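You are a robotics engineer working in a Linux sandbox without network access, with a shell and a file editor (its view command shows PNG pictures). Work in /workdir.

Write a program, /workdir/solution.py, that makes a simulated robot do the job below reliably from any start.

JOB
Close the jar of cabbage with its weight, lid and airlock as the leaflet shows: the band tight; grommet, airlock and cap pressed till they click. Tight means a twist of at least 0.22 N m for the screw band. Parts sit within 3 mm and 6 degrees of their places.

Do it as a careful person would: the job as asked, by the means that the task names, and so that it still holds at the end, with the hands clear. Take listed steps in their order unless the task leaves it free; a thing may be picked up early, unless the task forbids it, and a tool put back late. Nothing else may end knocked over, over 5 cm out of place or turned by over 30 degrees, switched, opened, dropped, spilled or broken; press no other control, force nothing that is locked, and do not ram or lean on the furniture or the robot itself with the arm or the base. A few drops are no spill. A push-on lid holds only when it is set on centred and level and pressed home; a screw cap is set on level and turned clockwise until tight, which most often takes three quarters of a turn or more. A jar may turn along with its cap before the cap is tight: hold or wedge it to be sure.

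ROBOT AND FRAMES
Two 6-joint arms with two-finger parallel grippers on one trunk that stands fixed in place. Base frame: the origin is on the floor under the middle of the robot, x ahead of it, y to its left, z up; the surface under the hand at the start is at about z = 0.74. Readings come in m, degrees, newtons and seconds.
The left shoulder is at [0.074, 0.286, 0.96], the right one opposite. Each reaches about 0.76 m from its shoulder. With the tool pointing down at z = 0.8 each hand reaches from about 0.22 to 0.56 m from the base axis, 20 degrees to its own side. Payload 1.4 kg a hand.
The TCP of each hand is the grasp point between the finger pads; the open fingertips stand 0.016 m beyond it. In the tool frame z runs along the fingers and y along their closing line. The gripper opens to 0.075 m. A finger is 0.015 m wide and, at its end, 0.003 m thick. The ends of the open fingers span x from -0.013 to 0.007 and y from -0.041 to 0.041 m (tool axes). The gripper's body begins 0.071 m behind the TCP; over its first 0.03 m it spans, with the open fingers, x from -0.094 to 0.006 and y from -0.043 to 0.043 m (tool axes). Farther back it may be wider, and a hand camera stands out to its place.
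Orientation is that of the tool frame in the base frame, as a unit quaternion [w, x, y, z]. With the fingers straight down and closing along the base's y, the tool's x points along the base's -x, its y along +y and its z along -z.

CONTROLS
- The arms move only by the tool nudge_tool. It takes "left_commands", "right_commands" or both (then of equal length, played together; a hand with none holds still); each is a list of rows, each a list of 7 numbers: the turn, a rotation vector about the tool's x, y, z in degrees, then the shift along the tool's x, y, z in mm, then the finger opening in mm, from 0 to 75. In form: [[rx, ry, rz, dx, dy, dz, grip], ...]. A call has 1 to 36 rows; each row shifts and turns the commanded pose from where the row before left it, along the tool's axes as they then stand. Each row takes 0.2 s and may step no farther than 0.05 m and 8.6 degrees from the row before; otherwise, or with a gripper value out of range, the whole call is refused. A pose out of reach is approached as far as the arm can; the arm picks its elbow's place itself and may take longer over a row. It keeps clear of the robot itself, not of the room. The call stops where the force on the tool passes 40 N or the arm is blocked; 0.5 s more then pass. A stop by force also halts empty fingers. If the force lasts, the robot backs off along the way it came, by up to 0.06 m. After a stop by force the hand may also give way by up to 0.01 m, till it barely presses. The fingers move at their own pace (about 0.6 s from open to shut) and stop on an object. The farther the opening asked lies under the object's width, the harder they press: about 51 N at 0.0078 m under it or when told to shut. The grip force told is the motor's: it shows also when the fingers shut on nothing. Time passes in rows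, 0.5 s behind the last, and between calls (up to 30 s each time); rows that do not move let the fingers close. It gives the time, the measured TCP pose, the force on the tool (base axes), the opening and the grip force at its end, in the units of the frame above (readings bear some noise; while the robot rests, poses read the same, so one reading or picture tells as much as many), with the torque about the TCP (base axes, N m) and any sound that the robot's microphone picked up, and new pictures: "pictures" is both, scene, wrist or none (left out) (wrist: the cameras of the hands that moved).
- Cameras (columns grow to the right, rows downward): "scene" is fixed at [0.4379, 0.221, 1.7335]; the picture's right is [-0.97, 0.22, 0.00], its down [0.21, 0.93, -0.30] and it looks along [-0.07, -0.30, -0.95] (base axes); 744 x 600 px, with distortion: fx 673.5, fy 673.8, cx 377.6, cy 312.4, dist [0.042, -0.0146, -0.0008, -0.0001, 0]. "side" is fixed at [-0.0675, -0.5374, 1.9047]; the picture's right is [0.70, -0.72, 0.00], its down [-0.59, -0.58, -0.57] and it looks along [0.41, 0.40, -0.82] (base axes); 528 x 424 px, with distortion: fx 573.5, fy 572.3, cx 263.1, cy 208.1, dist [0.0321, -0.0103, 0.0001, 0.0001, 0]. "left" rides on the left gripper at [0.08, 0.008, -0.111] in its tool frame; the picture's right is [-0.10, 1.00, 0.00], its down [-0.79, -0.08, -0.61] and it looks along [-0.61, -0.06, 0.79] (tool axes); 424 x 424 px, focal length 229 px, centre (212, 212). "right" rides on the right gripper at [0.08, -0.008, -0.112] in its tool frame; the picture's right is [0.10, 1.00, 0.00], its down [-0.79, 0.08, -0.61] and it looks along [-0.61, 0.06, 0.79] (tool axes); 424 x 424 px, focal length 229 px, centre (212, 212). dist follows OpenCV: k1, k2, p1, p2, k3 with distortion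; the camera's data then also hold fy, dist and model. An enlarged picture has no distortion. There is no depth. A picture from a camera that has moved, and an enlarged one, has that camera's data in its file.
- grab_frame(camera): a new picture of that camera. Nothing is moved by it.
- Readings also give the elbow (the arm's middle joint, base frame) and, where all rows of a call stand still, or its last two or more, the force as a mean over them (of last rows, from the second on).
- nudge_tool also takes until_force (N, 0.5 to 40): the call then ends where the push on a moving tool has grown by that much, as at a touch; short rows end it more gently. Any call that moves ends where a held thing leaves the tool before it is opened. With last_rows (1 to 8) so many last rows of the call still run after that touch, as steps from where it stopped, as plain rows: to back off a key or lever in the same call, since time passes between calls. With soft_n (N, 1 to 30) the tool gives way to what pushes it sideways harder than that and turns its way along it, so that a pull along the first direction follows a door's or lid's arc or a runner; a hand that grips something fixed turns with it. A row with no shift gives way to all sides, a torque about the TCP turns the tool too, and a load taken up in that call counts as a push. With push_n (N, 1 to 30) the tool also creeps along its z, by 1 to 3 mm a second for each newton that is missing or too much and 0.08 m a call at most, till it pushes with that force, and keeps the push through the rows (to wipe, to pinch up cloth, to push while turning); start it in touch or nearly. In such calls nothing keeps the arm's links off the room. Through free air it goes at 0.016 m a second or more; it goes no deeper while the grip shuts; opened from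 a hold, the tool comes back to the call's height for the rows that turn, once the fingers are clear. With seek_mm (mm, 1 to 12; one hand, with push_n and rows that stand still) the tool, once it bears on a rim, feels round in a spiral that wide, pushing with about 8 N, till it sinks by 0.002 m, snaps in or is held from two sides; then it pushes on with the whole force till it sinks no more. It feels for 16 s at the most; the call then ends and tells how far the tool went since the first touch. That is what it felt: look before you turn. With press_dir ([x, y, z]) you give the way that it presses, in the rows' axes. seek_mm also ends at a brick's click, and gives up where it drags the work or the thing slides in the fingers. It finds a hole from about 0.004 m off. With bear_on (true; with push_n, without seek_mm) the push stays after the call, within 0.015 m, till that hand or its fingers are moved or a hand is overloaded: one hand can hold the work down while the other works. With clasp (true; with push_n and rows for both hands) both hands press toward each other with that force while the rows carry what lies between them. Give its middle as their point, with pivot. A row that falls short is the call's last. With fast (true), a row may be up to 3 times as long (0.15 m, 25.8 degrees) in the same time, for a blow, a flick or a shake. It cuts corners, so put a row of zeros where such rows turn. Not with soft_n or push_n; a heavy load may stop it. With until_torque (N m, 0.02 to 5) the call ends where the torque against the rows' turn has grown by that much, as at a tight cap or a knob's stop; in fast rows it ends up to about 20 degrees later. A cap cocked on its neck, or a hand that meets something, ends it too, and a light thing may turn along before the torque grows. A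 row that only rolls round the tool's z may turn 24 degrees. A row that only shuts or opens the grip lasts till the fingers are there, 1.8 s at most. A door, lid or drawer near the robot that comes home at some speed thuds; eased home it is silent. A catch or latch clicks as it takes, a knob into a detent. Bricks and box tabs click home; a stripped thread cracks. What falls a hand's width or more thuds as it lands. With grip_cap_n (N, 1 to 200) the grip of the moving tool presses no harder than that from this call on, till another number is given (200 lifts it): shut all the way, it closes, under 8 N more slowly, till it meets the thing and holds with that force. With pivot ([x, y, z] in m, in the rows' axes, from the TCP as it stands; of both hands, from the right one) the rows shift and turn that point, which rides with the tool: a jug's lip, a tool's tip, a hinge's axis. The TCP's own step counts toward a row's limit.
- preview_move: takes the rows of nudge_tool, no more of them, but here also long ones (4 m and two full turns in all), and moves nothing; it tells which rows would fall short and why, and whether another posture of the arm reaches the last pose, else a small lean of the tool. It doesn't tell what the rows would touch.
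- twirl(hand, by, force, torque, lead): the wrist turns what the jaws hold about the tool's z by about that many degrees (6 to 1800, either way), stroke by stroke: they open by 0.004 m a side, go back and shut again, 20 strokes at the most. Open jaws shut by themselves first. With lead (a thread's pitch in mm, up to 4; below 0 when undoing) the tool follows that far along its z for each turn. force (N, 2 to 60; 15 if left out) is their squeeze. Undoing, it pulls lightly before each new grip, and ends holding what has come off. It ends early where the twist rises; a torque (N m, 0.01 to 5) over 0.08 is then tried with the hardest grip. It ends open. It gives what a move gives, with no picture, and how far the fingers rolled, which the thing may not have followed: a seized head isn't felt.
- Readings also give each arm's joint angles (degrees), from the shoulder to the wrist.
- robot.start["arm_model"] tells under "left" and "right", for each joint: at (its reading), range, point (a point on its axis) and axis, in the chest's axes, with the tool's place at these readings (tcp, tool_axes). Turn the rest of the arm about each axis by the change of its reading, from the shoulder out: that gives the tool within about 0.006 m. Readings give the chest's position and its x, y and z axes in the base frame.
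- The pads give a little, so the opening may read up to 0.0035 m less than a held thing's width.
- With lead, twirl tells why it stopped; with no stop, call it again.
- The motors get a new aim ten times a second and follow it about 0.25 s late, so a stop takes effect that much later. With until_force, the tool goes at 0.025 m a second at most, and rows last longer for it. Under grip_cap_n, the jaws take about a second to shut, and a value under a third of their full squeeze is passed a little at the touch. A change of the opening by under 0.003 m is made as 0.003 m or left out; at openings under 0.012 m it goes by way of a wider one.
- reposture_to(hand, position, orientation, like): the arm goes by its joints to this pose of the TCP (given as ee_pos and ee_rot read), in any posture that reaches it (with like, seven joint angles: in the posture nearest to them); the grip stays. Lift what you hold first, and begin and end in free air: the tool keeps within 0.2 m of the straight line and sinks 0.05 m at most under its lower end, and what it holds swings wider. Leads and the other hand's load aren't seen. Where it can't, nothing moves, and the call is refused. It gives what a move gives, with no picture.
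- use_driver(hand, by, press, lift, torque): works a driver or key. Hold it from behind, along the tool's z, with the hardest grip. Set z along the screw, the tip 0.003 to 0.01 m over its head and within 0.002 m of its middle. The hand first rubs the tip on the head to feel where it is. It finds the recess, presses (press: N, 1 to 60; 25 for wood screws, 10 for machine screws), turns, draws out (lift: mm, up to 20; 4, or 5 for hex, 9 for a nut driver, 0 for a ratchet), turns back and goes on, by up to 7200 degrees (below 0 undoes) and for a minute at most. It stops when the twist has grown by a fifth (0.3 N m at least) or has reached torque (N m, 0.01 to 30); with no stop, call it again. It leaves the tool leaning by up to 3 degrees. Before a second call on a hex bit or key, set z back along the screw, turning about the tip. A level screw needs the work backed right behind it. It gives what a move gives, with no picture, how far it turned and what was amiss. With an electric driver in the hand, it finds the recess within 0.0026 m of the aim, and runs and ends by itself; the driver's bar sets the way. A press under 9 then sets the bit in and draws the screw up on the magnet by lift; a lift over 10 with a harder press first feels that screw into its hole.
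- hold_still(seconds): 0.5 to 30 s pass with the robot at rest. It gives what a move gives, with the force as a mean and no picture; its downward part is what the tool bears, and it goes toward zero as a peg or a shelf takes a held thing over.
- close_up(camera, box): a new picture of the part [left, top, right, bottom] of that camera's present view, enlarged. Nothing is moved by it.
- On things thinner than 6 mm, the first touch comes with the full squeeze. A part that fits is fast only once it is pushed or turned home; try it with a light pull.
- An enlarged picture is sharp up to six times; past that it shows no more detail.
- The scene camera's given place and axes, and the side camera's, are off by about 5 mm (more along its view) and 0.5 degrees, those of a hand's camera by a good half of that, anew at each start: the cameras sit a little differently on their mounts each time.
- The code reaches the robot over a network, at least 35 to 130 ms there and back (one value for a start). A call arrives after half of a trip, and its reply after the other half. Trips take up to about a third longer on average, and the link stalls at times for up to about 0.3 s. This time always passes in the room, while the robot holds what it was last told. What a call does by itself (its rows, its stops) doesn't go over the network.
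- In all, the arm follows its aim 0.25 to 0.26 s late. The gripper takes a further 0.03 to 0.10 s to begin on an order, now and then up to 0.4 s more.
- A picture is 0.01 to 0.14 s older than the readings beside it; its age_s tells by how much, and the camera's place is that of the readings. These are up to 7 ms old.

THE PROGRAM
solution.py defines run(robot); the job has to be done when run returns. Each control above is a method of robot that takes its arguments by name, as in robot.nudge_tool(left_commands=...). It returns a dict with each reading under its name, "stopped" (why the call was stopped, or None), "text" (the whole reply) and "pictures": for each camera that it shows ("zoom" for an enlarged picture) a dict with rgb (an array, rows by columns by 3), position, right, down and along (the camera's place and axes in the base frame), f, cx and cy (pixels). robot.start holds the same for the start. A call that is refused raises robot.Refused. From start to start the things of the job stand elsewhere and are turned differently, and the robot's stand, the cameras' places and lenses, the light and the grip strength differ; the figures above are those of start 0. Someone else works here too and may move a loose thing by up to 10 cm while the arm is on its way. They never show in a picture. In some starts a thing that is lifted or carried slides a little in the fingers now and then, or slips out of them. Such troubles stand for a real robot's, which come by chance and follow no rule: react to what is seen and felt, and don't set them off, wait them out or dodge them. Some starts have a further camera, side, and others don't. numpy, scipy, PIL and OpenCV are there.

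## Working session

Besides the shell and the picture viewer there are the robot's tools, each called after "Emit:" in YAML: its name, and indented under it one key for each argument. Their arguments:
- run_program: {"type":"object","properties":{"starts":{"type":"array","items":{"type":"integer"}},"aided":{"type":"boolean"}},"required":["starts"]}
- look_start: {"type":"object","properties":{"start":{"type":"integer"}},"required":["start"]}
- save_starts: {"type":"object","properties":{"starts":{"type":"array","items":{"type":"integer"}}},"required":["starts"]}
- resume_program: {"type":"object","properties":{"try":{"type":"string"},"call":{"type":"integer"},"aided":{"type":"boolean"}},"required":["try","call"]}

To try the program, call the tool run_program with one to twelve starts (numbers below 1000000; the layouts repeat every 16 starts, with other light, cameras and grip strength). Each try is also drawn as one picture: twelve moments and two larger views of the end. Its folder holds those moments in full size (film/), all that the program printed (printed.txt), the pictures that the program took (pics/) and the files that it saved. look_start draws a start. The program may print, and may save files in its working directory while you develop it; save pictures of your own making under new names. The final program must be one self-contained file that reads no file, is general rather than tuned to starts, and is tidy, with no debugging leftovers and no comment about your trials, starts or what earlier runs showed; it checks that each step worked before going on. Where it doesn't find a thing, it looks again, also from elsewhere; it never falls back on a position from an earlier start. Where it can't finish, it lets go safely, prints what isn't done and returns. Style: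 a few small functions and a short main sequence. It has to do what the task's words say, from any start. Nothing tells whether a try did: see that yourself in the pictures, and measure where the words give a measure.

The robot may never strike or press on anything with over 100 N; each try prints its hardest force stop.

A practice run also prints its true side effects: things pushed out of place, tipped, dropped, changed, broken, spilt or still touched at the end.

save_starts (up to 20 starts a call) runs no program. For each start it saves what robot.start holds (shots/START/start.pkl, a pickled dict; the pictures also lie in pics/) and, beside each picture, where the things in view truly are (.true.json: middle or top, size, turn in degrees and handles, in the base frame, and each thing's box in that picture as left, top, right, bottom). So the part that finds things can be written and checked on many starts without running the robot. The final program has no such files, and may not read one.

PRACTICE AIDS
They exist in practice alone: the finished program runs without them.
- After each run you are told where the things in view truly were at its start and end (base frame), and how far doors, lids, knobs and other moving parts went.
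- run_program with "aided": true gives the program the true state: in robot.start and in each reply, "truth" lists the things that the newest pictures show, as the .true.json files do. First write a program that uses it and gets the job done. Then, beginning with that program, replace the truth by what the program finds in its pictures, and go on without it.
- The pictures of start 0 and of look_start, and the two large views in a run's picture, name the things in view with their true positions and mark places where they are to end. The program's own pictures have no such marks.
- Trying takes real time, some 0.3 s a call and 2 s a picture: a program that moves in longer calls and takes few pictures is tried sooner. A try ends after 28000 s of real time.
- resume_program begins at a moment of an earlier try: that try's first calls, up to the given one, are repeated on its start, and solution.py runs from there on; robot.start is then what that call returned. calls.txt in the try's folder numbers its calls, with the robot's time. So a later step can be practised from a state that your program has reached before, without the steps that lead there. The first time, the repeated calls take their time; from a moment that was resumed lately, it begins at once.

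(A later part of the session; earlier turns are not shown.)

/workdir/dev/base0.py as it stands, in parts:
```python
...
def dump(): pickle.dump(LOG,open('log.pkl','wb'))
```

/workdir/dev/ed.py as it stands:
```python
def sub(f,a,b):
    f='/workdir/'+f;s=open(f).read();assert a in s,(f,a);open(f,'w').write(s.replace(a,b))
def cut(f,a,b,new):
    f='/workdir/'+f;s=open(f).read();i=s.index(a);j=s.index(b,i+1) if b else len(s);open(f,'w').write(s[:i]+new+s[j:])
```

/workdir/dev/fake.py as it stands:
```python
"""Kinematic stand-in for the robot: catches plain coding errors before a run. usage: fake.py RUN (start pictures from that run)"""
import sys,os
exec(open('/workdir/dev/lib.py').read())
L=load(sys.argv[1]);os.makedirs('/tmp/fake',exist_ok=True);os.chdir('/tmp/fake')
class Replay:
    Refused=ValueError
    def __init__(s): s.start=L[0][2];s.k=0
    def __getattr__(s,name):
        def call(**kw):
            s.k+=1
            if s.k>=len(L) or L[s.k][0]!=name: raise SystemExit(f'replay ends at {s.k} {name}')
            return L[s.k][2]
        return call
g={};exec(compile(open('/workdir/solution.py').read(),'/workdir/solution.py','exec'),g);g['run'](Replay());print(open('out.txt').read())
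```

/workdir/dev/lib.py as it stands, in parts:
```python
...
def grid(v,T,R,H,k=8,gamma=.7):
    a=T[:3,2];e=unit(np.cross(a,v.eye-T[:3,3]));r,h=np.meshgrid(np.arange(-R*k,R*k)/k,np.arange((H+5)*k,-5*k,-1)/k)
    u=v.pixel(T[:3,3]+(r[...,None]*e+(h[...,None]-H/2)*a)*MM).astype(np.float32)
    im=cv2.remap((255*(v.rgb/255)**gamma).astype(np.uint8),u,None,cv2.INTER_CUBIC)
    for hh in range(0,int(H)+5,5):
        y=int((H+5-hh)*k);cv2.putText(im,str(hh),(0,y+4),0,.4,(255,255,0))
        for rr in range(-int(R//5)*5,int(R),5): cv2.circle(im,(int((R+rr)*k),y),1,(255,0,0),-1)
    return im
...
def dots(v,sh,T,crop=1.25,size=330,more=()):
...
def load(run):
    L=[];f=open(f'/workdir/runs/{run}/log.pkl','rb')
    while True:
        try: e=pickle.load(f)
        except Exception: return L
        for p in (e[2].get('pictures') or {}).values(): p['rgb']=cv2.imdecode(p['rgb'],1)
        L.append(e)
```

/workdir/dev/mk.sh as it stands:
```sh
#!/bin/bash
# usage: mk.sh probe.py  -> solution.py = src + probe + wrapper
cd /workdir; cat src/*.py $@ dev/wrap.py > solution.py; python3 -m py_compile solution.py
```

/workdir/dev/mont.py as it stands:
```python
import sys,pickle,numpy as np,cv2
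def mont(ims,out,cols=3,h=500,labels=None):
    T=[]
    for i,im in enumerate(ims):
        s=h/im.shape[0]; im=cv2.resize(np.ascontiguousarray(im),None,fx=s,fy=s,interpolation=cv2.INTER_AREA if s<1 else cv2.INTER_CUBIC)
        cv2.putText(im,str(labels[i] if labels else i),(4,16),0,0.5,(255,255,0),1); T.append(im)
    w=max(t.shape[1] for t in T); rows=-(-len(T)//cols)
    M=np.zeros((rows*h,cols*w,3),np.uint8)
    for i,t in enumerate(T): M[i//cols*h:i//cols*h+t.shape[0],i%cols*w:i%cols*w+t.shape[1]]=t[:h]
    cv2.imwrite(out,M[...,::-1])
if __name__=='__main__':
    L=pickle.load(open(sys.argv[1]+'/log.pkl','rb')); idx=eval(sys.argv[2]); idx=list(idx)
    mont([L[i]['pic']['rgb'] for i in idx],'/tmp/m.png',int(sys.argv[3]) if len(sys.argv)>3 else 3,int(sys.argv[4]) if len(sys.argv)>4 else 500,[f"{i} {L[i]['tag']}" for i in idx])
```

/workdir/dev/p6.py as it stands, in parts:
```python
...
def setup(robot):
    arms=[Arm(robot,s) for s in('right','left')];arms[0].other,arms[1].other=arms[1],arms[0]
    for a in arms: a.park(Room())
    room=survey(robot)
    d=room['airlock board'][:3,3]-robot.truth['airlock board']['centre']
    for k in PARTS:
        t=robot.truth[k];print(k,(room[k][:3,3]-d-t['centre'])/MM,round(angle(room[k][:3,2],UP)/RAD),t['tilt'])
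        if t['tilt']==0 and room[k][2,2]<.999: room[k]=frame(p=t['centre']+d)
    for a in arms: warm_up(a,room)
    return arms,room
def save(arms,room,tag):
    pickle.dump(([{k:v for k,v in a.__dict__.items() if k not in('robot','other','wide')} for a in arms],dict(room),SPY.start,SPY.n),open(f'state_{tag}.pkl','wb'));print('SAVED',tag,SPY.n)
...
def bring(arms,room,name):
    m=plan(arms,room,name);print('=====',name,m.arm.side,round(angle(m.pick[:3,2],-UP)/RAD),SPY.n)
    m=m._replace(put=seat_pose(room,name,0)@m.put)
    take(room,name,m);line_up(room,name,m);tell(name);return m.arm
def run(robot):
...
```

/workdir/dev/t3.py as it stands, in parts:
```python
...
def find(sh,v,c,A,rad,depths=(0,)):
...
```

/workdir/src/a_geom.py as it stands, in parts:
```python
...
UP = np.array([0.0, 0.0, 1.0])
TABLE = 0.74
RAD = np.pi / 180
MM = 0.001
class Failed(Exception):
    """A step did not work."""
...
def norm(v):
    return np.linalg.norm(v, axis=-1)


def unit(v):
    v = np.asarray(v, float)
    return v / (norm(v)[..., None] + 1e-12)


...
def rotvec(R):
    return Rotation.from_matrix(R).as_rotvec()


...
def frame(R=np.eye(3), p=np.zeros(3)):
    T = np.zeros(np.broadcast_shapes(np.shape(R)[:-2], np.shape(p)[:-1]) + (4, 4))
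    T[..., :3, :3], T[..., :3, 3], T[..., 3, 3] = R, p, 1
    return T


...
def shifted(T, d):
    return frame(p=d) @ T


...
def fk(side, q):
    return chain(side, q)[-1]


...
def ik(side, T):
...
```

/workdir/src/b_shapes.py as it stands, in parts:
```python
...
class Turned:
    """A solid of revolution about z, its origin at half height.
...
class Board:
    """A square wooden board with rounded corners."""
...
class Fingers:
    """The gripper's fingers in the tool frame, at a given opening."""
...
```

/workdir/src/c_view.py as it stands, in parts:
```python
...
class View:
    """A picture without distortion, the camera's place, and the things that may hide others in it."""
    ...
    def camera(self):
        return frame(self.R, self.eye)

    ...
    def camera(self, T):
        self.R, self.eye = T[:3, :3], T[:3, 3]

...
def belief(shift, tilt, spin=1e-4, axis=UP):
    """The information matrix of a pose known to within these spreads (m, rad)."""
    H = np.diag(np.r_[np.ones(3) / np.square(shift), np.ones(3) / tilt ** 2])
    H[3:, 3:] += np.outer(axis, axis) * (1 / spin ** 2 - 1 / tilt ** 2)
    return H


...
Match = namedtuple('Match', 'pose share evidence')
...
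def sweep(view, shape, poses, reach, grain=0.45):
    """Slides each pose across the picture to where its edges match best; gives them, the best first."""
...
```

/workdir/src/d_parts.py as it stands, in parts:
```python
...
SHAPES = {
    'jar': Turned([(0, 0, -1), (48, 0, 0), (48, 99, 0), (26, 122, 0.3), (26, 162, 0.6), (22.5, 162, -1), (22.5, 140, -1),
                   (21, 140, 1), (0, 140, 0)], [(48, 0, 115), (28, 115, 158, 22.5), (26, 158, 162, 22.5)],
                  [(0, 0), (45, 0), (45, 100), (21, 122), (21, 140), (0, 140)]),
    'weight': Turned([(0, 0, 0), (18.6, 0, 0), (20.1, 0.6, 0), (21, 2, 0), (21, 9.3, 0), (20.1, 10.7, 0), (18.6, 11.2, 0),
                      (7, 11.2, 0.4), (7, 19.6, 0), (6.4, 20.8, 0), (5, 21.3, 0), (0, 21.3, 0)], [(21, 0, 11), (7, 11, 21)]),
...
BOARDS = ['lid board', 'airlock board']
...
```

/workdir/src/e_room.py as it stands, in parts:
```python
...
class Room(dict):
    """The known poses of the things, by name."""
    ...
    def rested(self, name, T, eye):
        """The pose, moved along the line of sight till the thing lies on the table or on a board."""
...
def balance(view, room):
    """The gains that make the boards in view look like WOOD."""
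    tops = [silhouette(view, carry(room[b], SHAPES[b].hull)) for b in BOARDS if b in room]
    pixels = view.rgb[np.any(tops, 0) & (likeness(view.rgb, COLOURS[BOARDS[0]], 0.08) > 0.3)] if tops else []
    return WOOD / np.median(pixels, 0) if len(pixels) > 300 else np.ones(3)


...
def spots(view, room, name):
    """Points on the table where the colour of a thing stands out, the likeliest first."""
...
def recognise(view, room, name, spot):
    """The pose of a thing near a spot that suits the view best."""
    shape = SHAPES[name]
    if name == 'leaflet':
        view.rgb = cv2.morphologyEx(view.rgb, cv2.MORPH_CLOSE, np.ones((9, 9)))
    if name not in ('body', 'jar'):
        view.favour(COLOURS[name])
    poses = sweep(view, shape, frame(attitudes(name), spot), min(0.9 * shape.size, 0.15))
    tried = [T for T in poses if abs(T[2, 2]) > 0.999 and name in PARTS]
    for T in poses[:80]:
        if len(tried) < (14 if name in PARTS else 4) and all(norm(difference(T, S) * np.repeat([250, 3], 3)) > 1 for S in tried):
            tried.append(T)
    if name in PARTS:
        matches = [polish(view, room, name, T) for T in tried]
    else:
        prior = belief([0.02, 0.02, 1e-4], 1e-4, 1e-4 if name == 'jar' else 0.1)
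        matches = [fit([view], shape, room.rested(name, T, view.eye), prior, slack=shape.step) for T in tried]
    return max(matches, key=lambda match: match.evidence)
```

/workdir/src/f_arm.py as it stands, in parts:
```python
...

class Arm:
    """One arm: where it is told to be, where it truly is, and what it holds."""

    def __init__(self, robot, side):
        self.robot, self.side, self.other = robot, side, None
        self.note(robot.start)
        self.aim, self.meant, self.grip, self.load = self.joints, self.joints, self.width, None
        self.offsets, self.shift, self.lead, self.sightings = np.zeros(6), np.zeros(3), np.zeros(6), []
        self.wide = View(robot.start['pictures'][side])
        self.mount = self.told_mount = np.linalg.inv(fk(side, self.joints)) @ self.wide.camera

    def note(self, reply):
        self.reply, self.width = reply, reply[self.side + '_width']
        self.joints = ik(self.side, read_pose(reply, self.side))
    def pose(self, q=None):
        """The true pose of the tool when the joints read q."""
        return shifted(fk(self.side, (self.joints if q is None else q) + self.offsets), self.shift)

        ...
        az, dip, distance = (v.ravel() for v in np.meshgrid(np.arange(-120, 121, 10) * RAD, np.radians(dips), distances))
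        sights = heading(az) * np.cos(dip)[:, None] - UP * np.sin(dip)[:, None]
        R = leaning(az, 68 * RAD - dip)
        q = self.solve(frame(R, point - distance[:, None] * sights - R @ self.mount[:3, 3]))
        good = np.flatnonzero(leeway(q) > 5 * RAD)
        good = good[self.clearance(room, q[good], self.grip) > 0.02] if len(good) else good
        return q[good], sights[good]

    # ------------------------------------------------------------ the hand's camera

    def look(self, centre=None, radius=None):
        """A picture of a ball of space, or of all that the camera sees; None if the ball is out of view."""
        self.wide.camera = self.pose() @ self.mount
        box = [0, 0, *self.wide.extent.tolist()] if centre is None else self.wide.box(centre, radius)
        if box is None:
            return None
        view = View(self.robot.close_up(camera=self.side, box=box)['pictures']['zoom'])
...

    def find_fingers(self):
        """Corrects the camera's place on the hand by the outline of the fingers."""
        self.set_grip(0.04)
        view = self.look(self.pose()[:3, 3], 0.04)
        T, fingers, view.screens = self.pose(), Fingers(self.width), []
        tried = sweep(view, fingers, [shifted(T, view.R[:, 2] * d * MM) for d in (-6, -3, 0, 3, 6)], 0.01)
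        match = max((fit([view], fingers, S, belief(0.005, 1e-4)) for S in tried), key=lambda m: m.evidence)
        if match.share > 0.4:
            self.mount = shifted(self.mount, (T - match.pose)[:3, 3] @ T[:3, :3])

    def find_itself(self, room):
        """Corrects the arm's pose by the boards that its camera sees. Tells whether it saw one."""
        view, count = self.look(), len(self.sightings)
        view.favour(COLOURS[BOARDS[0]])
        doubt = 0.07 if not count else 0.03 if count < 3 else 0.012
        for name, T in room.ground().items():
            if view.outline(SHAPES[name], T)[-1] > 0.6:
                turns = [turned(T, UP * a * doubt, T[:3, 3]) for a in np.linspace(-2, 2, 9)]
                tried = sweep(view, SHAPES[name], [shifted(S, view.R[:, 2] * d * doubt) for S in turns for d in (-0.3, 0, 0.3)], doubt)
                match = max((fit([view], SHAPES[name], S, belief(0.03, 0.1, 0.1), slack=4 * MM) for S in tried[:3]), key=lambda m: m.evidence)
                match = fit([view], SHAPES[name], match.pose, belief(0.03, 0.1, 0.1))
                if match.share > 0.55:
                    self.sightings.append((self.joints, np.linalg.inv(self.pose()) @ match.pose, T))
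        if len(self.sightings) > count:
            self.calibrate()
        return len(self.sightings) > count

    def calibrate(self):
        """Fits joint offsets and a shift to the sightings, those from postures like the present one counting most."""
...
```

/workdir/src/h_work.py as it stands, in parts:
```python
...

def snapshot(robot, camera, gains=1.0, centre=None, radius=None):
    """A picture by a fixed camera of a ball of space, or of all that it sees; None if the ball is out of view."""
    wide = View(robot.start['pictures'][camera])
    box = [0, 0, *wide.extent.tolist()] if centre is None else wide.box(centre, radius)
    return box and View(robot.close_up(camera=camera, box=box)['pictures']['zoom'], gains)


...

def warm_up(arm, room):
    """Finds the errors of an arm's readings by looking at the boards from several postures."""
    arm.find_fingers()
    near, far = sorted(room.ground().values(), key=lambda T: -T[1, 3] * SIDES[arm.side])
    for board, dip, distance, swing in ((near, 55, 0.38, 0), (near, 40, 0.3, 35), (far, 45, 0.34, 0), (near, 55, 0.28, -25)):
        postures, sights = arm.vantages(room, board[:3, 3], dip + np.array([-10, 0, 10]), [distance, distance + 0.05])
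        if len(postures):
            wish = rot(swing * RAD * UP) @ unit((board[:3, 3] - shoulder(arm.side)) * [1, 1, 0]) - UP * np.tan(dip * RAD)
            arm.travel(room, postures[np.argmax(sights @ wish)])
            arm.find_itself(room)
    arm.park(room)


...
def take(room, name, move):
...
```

View /tmp/m.png

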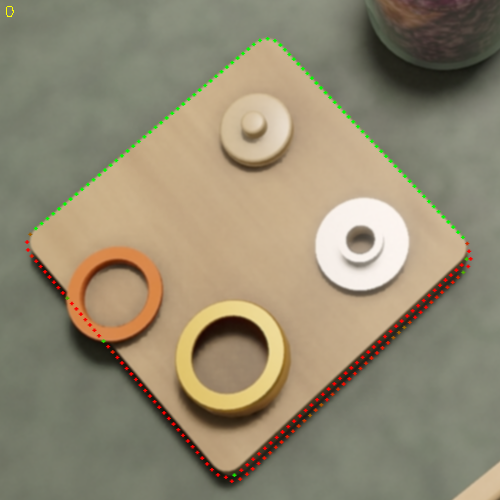

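```bash
cd /workdir; python3 - <<'E'
import sys;sys.path.insert(0,'dev')
from ed import *
cut('src/f_arm.py',"    # ------------------------------------------------------------ the hand's camera","    def find_fingers",'''    def place(self, told=None):
        if told is not None:
            self.joints = ik(self.side, told @ np.linalg.inv(self.told_mount))
        return self.pose() @ self.mount

    def screens(self):
        return [(Fingers(arm.width), arm.pose()) for arm in (self, self.other)]

''')
sub('src/f_arm.py','''class Arm:
    """One arm: where it is told to be, where it truly is, and what it holds."""

    def __init__(self, robot, side):
        self.robot, self.side, self.other = robot, side, None
''','''class Arm(Camera):
    """One arm with its camera: where it is told to be, where it truly is, and what it holds."""

    def __init__(self, robot, side):
        super().__init__(robot, side)
        self.side, self.other = side, None
''')
sub('src/f_arm.py',"self.offsets, self.shift, self.lead, self.sightings = np.zeros(6), np.zeros(3), np.zeros(6), []\n        self.wide = View(robot.start['pictures'][side])\n","self.offsets, self.lead, self.sightings = np.zeros(6), np.zeros(6), []\n")
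sub('src/f_arm.py',"self.wide.camera\n","self.told\n")
sub('src/f_arm.py',"""            self.calibrate()
""","""            self.calibrate()
            view.camera = self.place()
            self.gains = self.gains * balance(view, room)
""")
s=open('src/e_room.py').read()
s=s.replace("""        prior = belief([0.02, 0.02, 1e-4], 1e-4, 1e-4 if name == 'jar' else 0.1)
""","""        prior = belief([0.02, 0.02, 0.015 if name in BOARDS else 1e-3], 1e-4, 1e-4 if name == 'jar' else 0.1)
""")
s+='''class Camera:
    """A fixed camera, with what is known of the error in its place and of its colour cast."""

    def __init__(self, robot, name):
        self.robot, self.name, self.wide = robot, name, View(robot.start['pictures'][name])
        self.told, self.shift, self.gains = self.wide.camera, np.zeros(3), np.ones(3)

    def place(self, told=None):
        return shifted(self.told, self.shift)

    def screens(self):
        return []

    def look(self, centre=None, radius=None):
        """A picture of a ball of space, or of all that the camera sees."""
        self.wide.camera = self.place()
        box = [0, 0, *self.wide.extent.tolist()] if centre is None else self.wide.box(centre, radius)
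        if box is None:
            raise Failed(f'the place is out of the {self.name} camera\\'s sight')
        view = View(self.robot.close_up(camera=self.name, box=box)['pictures']['zoom'], self.gains)
        view.camera = self.place(view.camera)
        view.screens = self.screens()
        return view

    def look_at(self, room, name, margin=8 * MM):
        """A picture of one thing (of the jar, its upper end), with the others as screens."""
        centre, radius = room[name][:3, 3], SHAPES[name].size + margin
        if name == 'jar':
            centre, radius = centre + 0.045 * UP, 0.055 + margin
        view = self.look(centre, radius)
        view.screens += [(SHAPES[other], T) for other, T in room.items() if other not in (name, 'leaflet')
                         and norm(np.cross(T[:3, 3] - centre, unit(view.eye - centre))) < radius + SHAPES[other].size]
        return view


'''
open('src/e_room.py','w').write(s)
cut('src/h_work.py',"def snapshot","def warm_up",'''def find(camera, room, name, overview):
    matches = []
    for _, spot in zip(range(4), spots(overview, room, name)):
        matches.append(recognise(camera.look(spot, max(0.06, 1.3 * SHAPES[name].size)), room, name, spot))
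        if matches[-1].share > 0.7 or name in ('leaflet', 'jar'):
            break
    return max(matches, key=lambda m: m.evidence).pose


def survey(scene):
    room, overview = Room(), scene.look()
    for name in BOARDS:
        room[name] = find(scene, room, name, overview)
    sight = np.mean([unit(room[name][:3, 3] - overview.eye) for name in BOARDS], 0)
    scene.gains = balance(overview, room)
    scene.shift = sight / sight[2] * np.average([TABLE + Board.height / 2 - room[name][2, 3] for name in BOARDS], weights=[2, 1])
    overview = scene.look()
    for name in BOARDS:
        room[name] = room.rested(name, shifted(room[name], scene.shift), overview.eye)
    for name in ['leaflet', 'jar', 'cap', 'bell', 'ring', 'band', 'lid', 'weight', 'body', 'grommet']:
        room[name] = find(scene, room, name, overview)
    return room


''')
sub('dev/p6.py',"    room=survey(robot)\n","    global scene\n    scene=Camera(robot,'scene');room=survey(scene);print('scene shift',scene.shift/MM)\n")
sub('dev/p6.py',"    for a in arms: warm_up(a,room)\n","    for a in arms: warm_up(a,room)\n    room['jar']=find(scene,room,'jar',scene.look())\n")
sub('dev/p6.py',"    take(room,name,m);line_up","    take(room,name,m);assert m.arm.width>.003;line_up")
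E
dev/mk.sh dev/p6.py; python3 dev/fake.py 013_start10 | tail -3
```

```text
ValueError: max() iterable argument is empty
calls 7 cpu 2
```

Emit:
run_program:
  starts: [10]
  aided: true

```text
start 10: the program ran to its end; ended at 247 s after 195 calls; force stops 0; side effects: none; picture: runs/014_start10/film.png
truly, at the start (base frame, m): fermenting jar middle [0.491, 0.033, 0.821], turned 24.0 degrees; clay weight middle [0.485, 0.172, 0.768], turned -84.0 degrees; sealing ring middle [0.454, 0.286, 0.762], turned -164.0 degrees; pierced lid middle [0.393, 0.163, 0.766], turned -84.0 degrees; float bell middle [0.434, -0.144, 0.774], turned 45.0 degrees; screw band middle [0.384, 0.254, 0.768], turned -84.0 degrees; rubber grommet middle [0.394, -0.124, 0.758], turned -90.0 degrees; airlock body middle [0.493, -0.259, 0.757], turned -99.0 degrees; airlock cap middle [0.372, -0.19, 0.764], turned 33.0 degrees; airlock board middle [0.43, -0.16, 0.749], turned -90.0 degrees; lid board middle [0.434, 0.213, 0.749], turned -84.0 degrees
truly, at the end (base frame, m): fermenting jar middle [0.491, 0.033, 0.821], turned 24.0 degrees; clay weight middle [0.49, 0.035, 0.888], turned -97.0 degrees; sealing ring middle [0.491, 0.032, 0.901], turned -178.0 degrees; pierced lid middle [0.491, 0.032, 0.909], turned -85.0 degrees; float bell middle [0.434, -0.144, 0.774], turned 45.0 degrees; screw band middle [0.384, 0.254, 0.768], turned -84.0 degrees; rubber grommet middle [0.394, -0.124, 0.758], turned -90.0 degrees; airlock body middle [0.493, -0.259, 0.757], turned -99.0 degrees; airlock cap middle [0.372, -0.19, 0.764], turned 33.0 degrees; airlock board middle [0.43, -0.16, 0.749], turned -90.0 degrees; lid board middle [0.434, 0.213, 0.749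], turned -84.0 degrees; airlock leaflet middle [0.729, -0.04, 0.873], turned -86.0 degrees
```

```bash
cd /workdir; cat runs/014_start*/out.txt
```

```text
scene shift [-3.24  2.13 10.93]
weight [-0.16  3.46  2.31] 143 0
ring [3.28 0.81 1.21] 0 0
lid [2.13 0.59 0.19] 0 0
band [3.36 1.43 0.07] 0 0
grommet [-0.02  0.62  1.1 ] 0 0
body [-0.94 -0.88  0.98] 90 90
bell [ 0.32 -0.37 -1.24] 0 0
cap [-0.33  0.44  0.1 ] 0 0
SAVED start 44
===== weight left 20 44
weight seen 0.7966253890063539 [ 2.21 -0.17  0.01  0.16  0.12  0.  ]
 at [ 0.52  0.16  0.03 -0.04 -0.06  0.01]
 width 12.6 25.2
 width 12.6
  register left jar 0.5 [-2.55  0.51  1.46]
  register right jar 0.59 [-2.87 -0.96  3.2 ]
  measure weight 0.58 [-2.15  0.99  2.1   0.43 -0.9   0.  ] off seat [ -5.42   1.28 193.49] tilt 1.0
  register left jar 0.55 [-0.67 -1.23  2.61]
  register right jar 0.58 [-0.02  0.01 -2.76]
  measure weight 0.51 [ 1.73 -1.09 -2.97 -0.78  0.55 -0.  ] off seat [  1.82  -2.55 182.05] tilt 0.8
  TRUTH[82] weight [ -1.   3. 175.] tilt 1 yaw -97.0 [0.903, 0.926] jar [0.491, 0.033, 0.821] 24.0 0
   lower 168.0 [-1.13  1.23 -0.9 ] [1.0, -1.6, -0.6]
   lower 165.6 [-0.83  1.13  1.36] [0.9, -0.8, -0.6]
   lower 163.3 [ 0.62 -1.36  1.42] [2.8, -2.3, 0.1]
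   lower 160.9 [ 0.16 -0.81 -1.61] [2.9, -2.6, 0.3]
   lower 158.5 [ 0.23 -0.29 -1.44] [1.8, -0.9, 0.0]
   lower 156.2 [ 0.09 -0.37 -2.39] [0.9, -0.8, 0.3]
   lower 153.8 [-0.32 -1.16 -1.22] [3.9, -2.4, 0.3]
   lower 151.5 [ 0.57  0.26 -1.35] [2.1, -1.5, 0.1]
   lower 149.1 [ 0.43 -0.01 -2.39] [1.5, -2.6, 0.9]
   lower 146.7 [ 0.31 -0.1  -1.32] [1.4, -1.9, 0.2]
   lower 144.4 [-0.11  0.01  0.25] [2.1, -1.7, 0.0]
   lower 142.0 [-0.03 -0.08  1.31] [2.3, -1.9, 1.7]
  TRUTH[95] weight [ -1.   1. 149.] tilt 0 yaw -97.0 [0.878, 0.899] jar [0.491, 0.033, 0.821] 24.0 0
  TRUTH[99] weight [ -1.   2. 148.] tilt 0 yaw -97.0 [0.878, 0.899] jar [0.491, 0.033, 0.821] 24.0 0
  measure weight 0.49 [-1.24 -1.29  2.86 -1.67 -4.9   0.04] off seat [ -1.24  -1.29 142.86] tilt 5.2
SAVED weight 101
===== ring left 20 101
ring seen 0.7518546213637969 [-3.51  1.    2.9  -0.29 -0.38  0.  ]
 at [-0.    0.17  0.16 -0.03 -0.03 -0.05]
 width 7.8 13.2
 width 7.8
  register left jar 0.54 [ 0.4   1.43 -0.28]
  register right jar 0.54 [-0.52 -1.41  3.18]
  measure ring 0.83 [ 3.52 -1.28  0.42  0.85  0.59 -0.  ] off seat [  3.23  -0.42 192.66] tilt 0.7
  register left jar 0.58 [-0.18  0.9   0.11]
  register right jar 0.57 [-0.01  0.12  2.1 ]
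  measure ring 0.51 [0.29 0.97 0.88 0.42 1.3  0.  ] off seat [  0.63   1.67 183.84] tilt 1.6
  TRUTH[133] ring [  0.  -1. 168.] tilt 1 yaw -179.0 [0.903, 0.913] jar [0.491, 0.033, 0.821] 24.0 0
   lower 168.0 [-0.11 -0.9   1.81] [1.8, -0.8, -0.2]
   lower 165.8 [-0.24 -0.07  0.94] [1.5, -1.2, 0.4]
   lower 163.5 [-0.14 -0.07  2.79] [2.5, -0.5, 4.4]
   lower 161.2 [-0.25 -0.06  5.07] [1.3, -0.4, 2.8]
   lower 159.0 [-0.26 -0.06  7.23] [1.6, -0.2, 4.2]
  TRUTH[139] ring [  0.  -1. 164.] tilt 2 yaw -179.0 [0.899, 0.91] jar [0.491, 0.033, 0.821] 24.0 0
  TRUTH[143] ring [  0.  -1. 161.] tilt 0 yaw -178.0 [0.897, 0.906] jar [0.491, 0.033, 0.821] 24.0 0
  measure ring 0.41 [ 0.38 -1.15  5.64  2.31 -4.36  0.03] off seat [  0.38  -1.15 162.64] tilt 4.9
SAVED ring 145
===== lid left 20 145
lid seen 0.898928028343972 [-0.66  1.77  0.58 -0.    0.15 -0.  ]
 at [ 0.52 -0.31 -0.45  0.24 -0.12  0.03]
 width 23.7 25.8
 width 23.7
  register left ring 0.61 [-1.59 -1.21 -0.27]
  register right ring 0.51 [ 1.34  0.95 -0.71]
  measure lid 0.43 [-2.36  1.03  1.47 -0.17  1.2   0.  ] off seat [-5.2   1.91 39.38] tilt 1.2
  register left ring 0.63 [-0.04  0.25  0.11]
  register right ring 0.53 [ 0.22  0.5  -0.19]
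  measure lid 0.5 [-0.18  0.47  4.18  0.8  -1.25 -0.01] off seat [-0.64  1.18 34.19] tilt 1.6
  TRUTH[182] lid [ -1.  -2. 182.] tilt 0 yaw -85.0 [0.914, 0.93] jar [0.491, 0.033, 0.821] 24.0 0
   lower 15.0 [ 1.43 -0.88  2.18] [2.9, -1.9, 0.7]
   lower 12.6 [-0.54  0.03 -3.77] [-1.1, 0.4, -0.1]
   lower 10.2 [-0.53  0.13 -1.38] [-2.3, 0.8, -1.2]
   lower 7.8 [-0.43  0.12  1.12] [-0.9, -0.1, -0.5]
   lower 5.4 [0.71 0.59 0.16] [2.8, -1.2, 2.1]
   lower 3.0 [0.69 0.6  2.27] [1.4, -1.1, 3.6]
  TRUTH[189] lid [  0.  -1. 169.] tilt 0 yaw -85.0 [0.901, 0.917] jar [0.491, 0.033, 0.821] 24.0 0
  TRUTH[193] lid [  0.  -1. 169.] tilt 0 yaw -85.0 [0.901, 0.917] jar [0.491, 0.033, 0.821] 24.0 0
  measure lid 0.45 [ 0.19 -0.46 -0.98 -0.98  2.18  0.01] off seat [ 0.19 -0.46  3.02] tilt 2.4
SAVED lid 195
calls 195 cpu 28
```

```bash
cd /workdir; cat >> dev/wrap.py <<'E'
_vi = View.__init__
def _init(s, *a, **k): _vi(s, *a, **k); s.n = SPY.n if 'SPY' in globals() else 0
View.__init__ = _init
_fit = fit
def fit(views, shape, T, prior, slack=1.5 * MM):
    m = _fit(views, shape, T, prior, slack); who = sys._getframe(1).f_code.co_name
    if who not in ('polish', '<genexpr>', 'recognise') and 'SPY' in globals():
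        nm = lambda sh: next((k for k, v in SHAPES.items() if v is sh), None) or 2 * getattr(sh, 'half', 0)
        with open('fits.pkl', 'ab') as f:
            pickle.dump((who, nm(shape), [(v.n, v.camera, [(nm(a), b) for a, b in v.screens]) for v in views], T, tuple(m)), f)
    return m
E
cat >> dev/lib.py <<'E'
def fits(run):
    L=load(run);out=[];f=open(f'/workdir/runs/{run}/fits.pkl','rb');sh=lambda k:SHAPES[k] if isinstance(k,str) else Fingers(k)
    first=int(open(f'/workdir/runs/{run}/first.txt').read()) if os.path.exists(f'/workdir/runs/{run}/first.txt') else 0
    while True:
        try: who,name,V,T,m=pickle.load(f)
        except EOFError: return out
        views=[]
        for n,C,S in V:
            v=View(L[n-first][2]['pictures']['zoom']);v.camera=C;v.screens=[(sh(a),b) for a,b in S];v.n=n;views.append(v)
        out.append((who,name,views,T,Match(*m)))
E
python3 - <<'E'
exec(open('/workdir/dev/lib.py').read())
L=load('014_start10');I=[(i,r['pictures']['zoom']['rgb'],kw['camera']) for i,(n,kw,r) in enumerate(L) if n=='close_up' and i>60 and kw['camera']!='scene']
print([i[0] for i in I])
S=[I[k] for k in (0,1,2,3,8,9,12,13,16,17,20,21)]
mont([cv2.rotate(i[1],cv2.ROTATE_180) for i in S],'/tmp/m.png',4,424,[f'{i[0]} {i[2]}' for i in S])
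E
```

```text
[66, 67, 68, 69, 75, 76, 77, 78, 100, 101, 105, 106, 121, 122, 123, 124, 127, 128, 129, 130, 144, 145, 149, 150, 167, 168, 169, 170, 175, 176, 177, 178, 194, 195]
```

View /tmp/m.png

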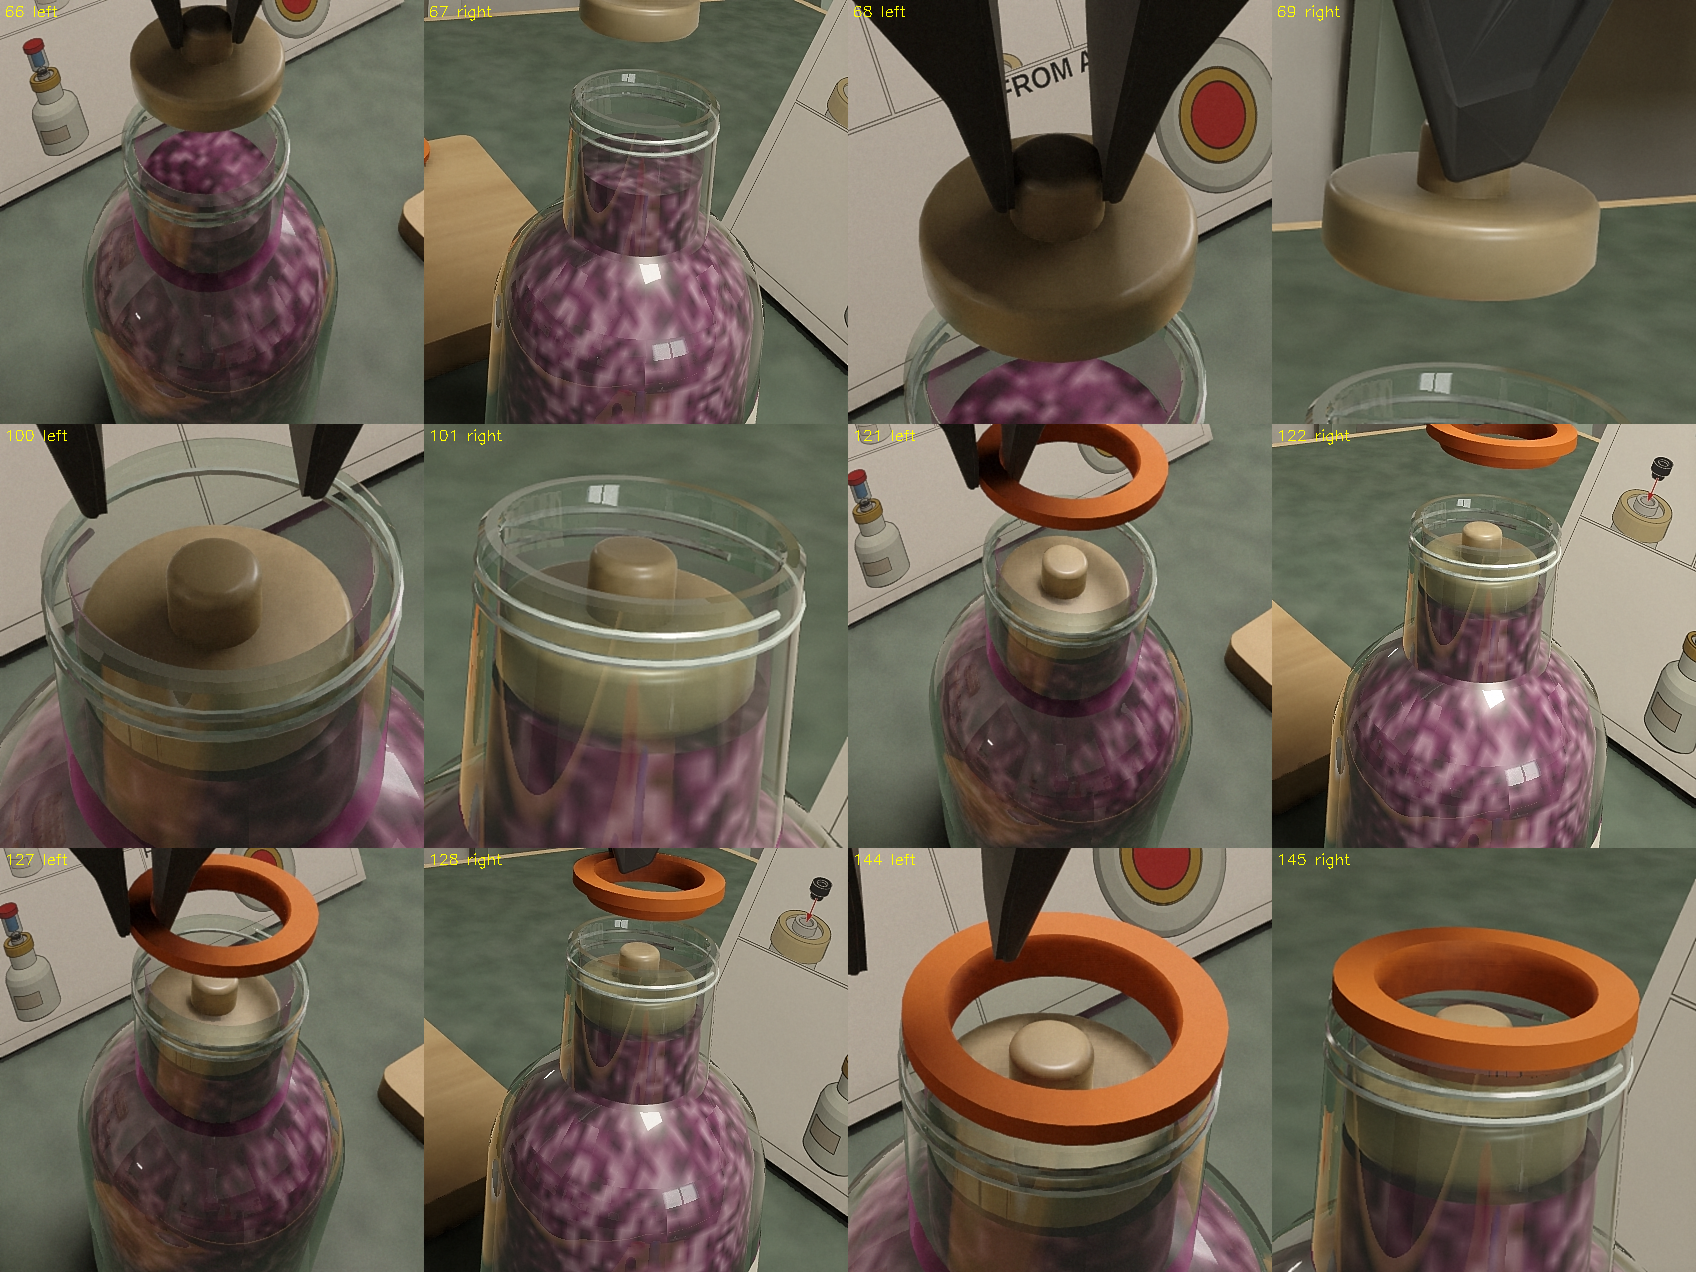

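```bash
cd /workdir; cat > dev/t9.py <<'E'
exec(open('/workdir/dev/lib.py').read())
L=load('014_start10');A,R,st,n=pickle.load(open('runs/014_start10/state_ring.pkl','rb'))
V=lambda i:View(L[i][2]['pictures']['zoom'])
v=V(145);sh=SHAPES['ring'];a=A[0];T0=fk('right',a['joints']);P=shifted(fk('right',a['joints']+a['offsets']),a['shift'])@a['mount'];D=P@np.linalg.inv(v.camera);v.camera=P
T=frame(p=R['ring'][:3,3]);ms=[fit([v],sh,S,belief(.01,.01)) for S in sweep(v,sh,[shifted(T,v.R[:,2]*d*MM) for d in(-4,0,4)],.01,.25)];m=max(ms,key=lambda m:m.evidence);m=fit([v],sh,m.pose,belief(.01,.01),.0006)
print(m[1:],(m.pose-R['jar'])[:3,3]/MM,rotvec(m.pose[:3,:3])/RAD)
J=m.pose@frame(p=[0,0,(81-161.5)*MM]);w=V(128);w.camera=D@w.camera
ims=[dots(v,sh,m.pose,1.2,500),dots(w,SHAPES['jar'],J,.95,700),grid(w,J,55,162,5)[:560]]
mont([cv2.rotate(i,cv2.ROTATE_180) for i in ims[:2]]+ims[2:],'/tmp/m.png',3,600)
pickle.dump((w,J),open('/tmp/jar.pkl','wb'))
E
python3 dev/t9.py
```

```text
(np.float64(0.8804391675044141), np.float64(2.9179751464526857)) [-1.11 -2.56 88.75] [ 0.09 -0.08 -0.  ]
```

View /tmp/m.png

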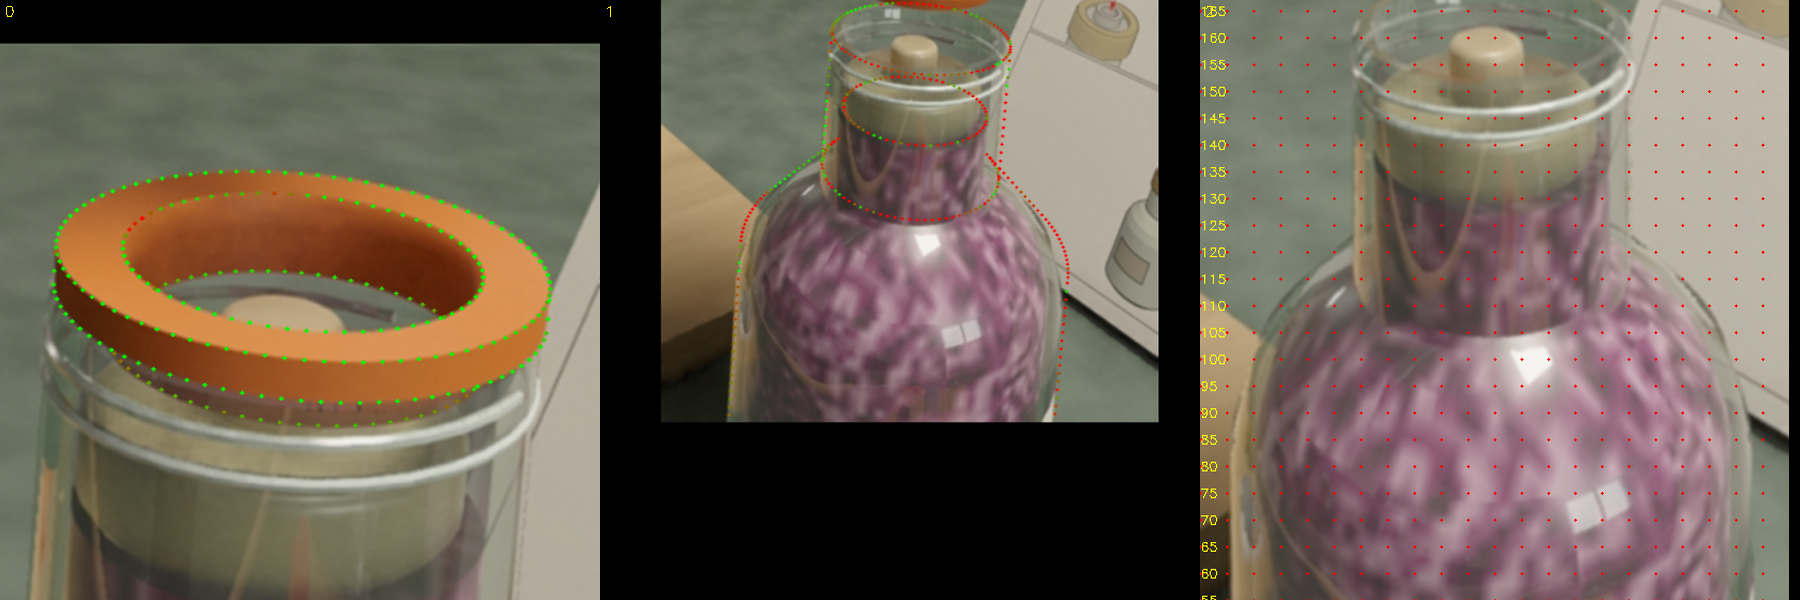

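```bash
cd /workdir; cat dev/bundle.py; cat > dev/t10.py <<'E'
exec(open('/workdir/dev/lib.py').read())
L=load('014_start10');A,R,st,n=pickle.load(open('runs/014_start10/state_ring.pkl','rb'))
def V(i):
    v=View(L[i][2]['pictures']['zoom']);a=A[L[i][1]['camera']=='left'];q=ik(a['side'],v.camera@np.linalg.inv(a['told_mount']))
    v.camera=shifted(fk(a['side'],q+a['offsets']),a['shift'])@a['mount'];return v
def make(x):
    return Turned([(0,0,-1),(48,0,0),(48,x[0],0),(x[1],90,0),(x[2],97,0),(x[3],104,0),(x[4],110,0),(x[6],x[5],.7),(x[6],162,.6),(x[7],162,.4),(x[7],x[9],-1),(x[8],x[9],1),(0,x[9],0)],[(48,0,115)],[(0,0),(45,0),(45,85),(38,103),(21,115),(21,138),(0,138)])
x=np.array([82,47,44.5,40,34,115,26,22.5,21,138.]);views=[V(i) for i in(66,67,75,76,121,122)];sh=make(x)
P=[max((fit([v],sh,S,belief(.005,.005)) for S in sweep(v,sh,[shifted(R['jar'],v.R[:,2]*d*MM) for d in(-8,-4,0,4,8)],.012,.3)),key=lambda m:m.evidence) for v in views]
print([m.share for m in P]);P=[m.pose for m in P]
def score(x,P,slack):
    sh=make(x);M=[fit([v],sh,T,belief(.005,.002),slack) for v,T in zip(views,P)];return sum(m.share for m in M),[m.pose for m in M]
best,P=score(x,P,.001)
for st in(1.5,.7,.7,.3):
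    for k in (0,1,2,3,4,5,7,8,9):
        for s in(1,-1):
            y=x.copy();y[k]+=s*st*(2 if k==0 else 1);y[1]=min(y[1],47.9);b,Q=score(y,P,.0007)
            if b>best: best,x,P=b,y,Q;break
    print(round(best/6,3),x)
print([((T-R['jar'])[:3,3]/MM).round(1) for T in P])
sh=make(x);mont([cv2.rotate(dots(v,sh,T,1.15,1000)[420:900,260:740],cv2.ROTATE_180) for v,T in list(zip(views,P))[:3]],'/tmp/m.png',3,520)
E
python3 dev/t10.py
```

```text
exec(open('/workdir/dev/lib.py').read())
O=pickle.load(open(os.environ.get('OBS','/tmp/obs.pkl'),'rb'))
for name in sys.argv[1:]:
    sh=SHAPES[name];P=np.c_[(sh.corners+[0,sh.height/2])/MM,sh.crisp].round(3)
    G=[[View(o[2]) if isinstance(o[2],dict) else o[2],o[3],o[1]] for o in O if o[0]==name and o[4]>0.33]
    rs=sorted(set(P[:,0])-{0,P[:,0].max()});hs=sorted(set(P[:,1])-{0})
    D=np.array([np.c_[P[:,0]==r,0*P[:,0]] for r in rs]+[np.c_[0*P[:,0],P[:,1]==h] for h in hs]);x=np.zeros(len(D));n=len(D)
    core=sh.solid
    for it in range(7):
        Q=P.copy();Q[:,:2]+=np.tensordot(x,D,1);s=Turned(Q.tolist(),[(1,0,1)],Q[:,:2].tolist() if sh.clear else None)
        if sh.clear: s.solid=core
        A=np.eye(n)*2;b=-2*x;qs=[];hit=np.zeros((len(P),2))
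        for g in G:
            v=g[0];T,q,_=fit(v,s,g[1],belief(.01,.1,1e-4,g[1][:3,2]),slack=.001);g[1]=T;qs.append(q)
            X,u,nr,w,_=v.outline(s,T);sc=v.scale(T[:3,3])*MM;sg=max(1,sc*[.8,.6,.45,.3,.25,.2,.2][it])
            off,st=v.crossings(u,nr,int(3*sg)+2);m=st*np.exp(-.5*(off/sg)**2);tot=m.sum(1)+1e-9;r=(m*off).sum(1)/tot;W=w*tot/(tot+.25)*np.minimum(1,1.5*st.max(1))/sc**2*3
            d=(X-v.eye)@v.R;J=np.c_[nr,-np.sum(nr*d[:,:2],1)/d[:,2]]*v.f/d[:,2:]@v.R.T
            L=carry(np.linalg.inv(T),X);rh=np.c_[norm(L[:,:2]),L[:,2]];t=np.clip(((rh[:,None]-s.corners)*s.sides).sum(2)/(s.sides**2).sum(1),0,1)
            k=norm(rh[:,None]-s.corners-t[...,None]*s.sides).argmin(1);t=t[np.arange(len(k)),k];k1=(k+1)%len(P)
            dr=D[:,k]*(1-t)[:,None]+D[:,k1]*t[:,None];out=unit(L*[1,1,0])@T[:3,:3].T
            Js=(dr[...,0]*(J*out).sum(1)+dr[...,1]*(J@T[:3,2])).T*MM;Jp=np.c_[J,np.cross(X-T[:3,3],J)]
            Hp=(Jp.T*W)@Jp+belief(.02,.1,1e-4,T[:3,2]);C=(Js.T*W)@Jp
            A+=(Js.T*W)@Js-C@np.linalg.solve(Hp,C.T);b+=(Js.T*W)@r-C@np.linalg.solve(Hp,(Jp.T*W)@r)
            np.add.at(hit,np.where(t>.99,k1,k),np.c_[m.max(1),np.ones(len(k))])
        x+=np.clip(1.3*np.linalg.solve(A,b),-.7,.7)
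        if it==0: q0=np.mean(qs)
    sd=np.sqrt(np.diag(np.linalg.inv(A)))
    print(name,len(G),round(q0,2),round(np.mean(qs),2),' '.join(f"{'r' if i<len(rs) else 'h'}{v:g}>{v+x[i]:.2f}({sd[i]:.2f})" for i,v in enumerate(rs+hs)),'hit',(hit[:,0]/(hit[:,1]+1e-9)).round(1))
[np.float64(0.4702407976355283), np.float64(0.551679516536791), np.float64(0.47907361720663544), np.float64(0.5429060662359039), np.float64(0.44650448966438944), np.float64(0.4817718839906809)]
0.53 [ 85.   47.9  44.5  41.5  34.  115.   26.   24.   21.  136.5]
0.572 [ 86.4  47.9  45.2  41.5  33.3 115.   26.   24.   20.3 136.5]
0.572 [ 87.8  47.9  45.2  41.5  33.3 115.   26.   24.   20.3 136.5]
0.573 [ 87.8  47.9  45.5  41.8  33.  114.7  26.   24.   20.3 136.5]
[array([-0.3,  0.9,  8.1]), array([-0.8, -1.6,  2.2]), array([0.1, 2.4, 7.9]), array([-0.4, -1.2,  7.3]), array([-0.6,  1.3,  5.7]), array([ 3.6,  4. , -0.1])]
```

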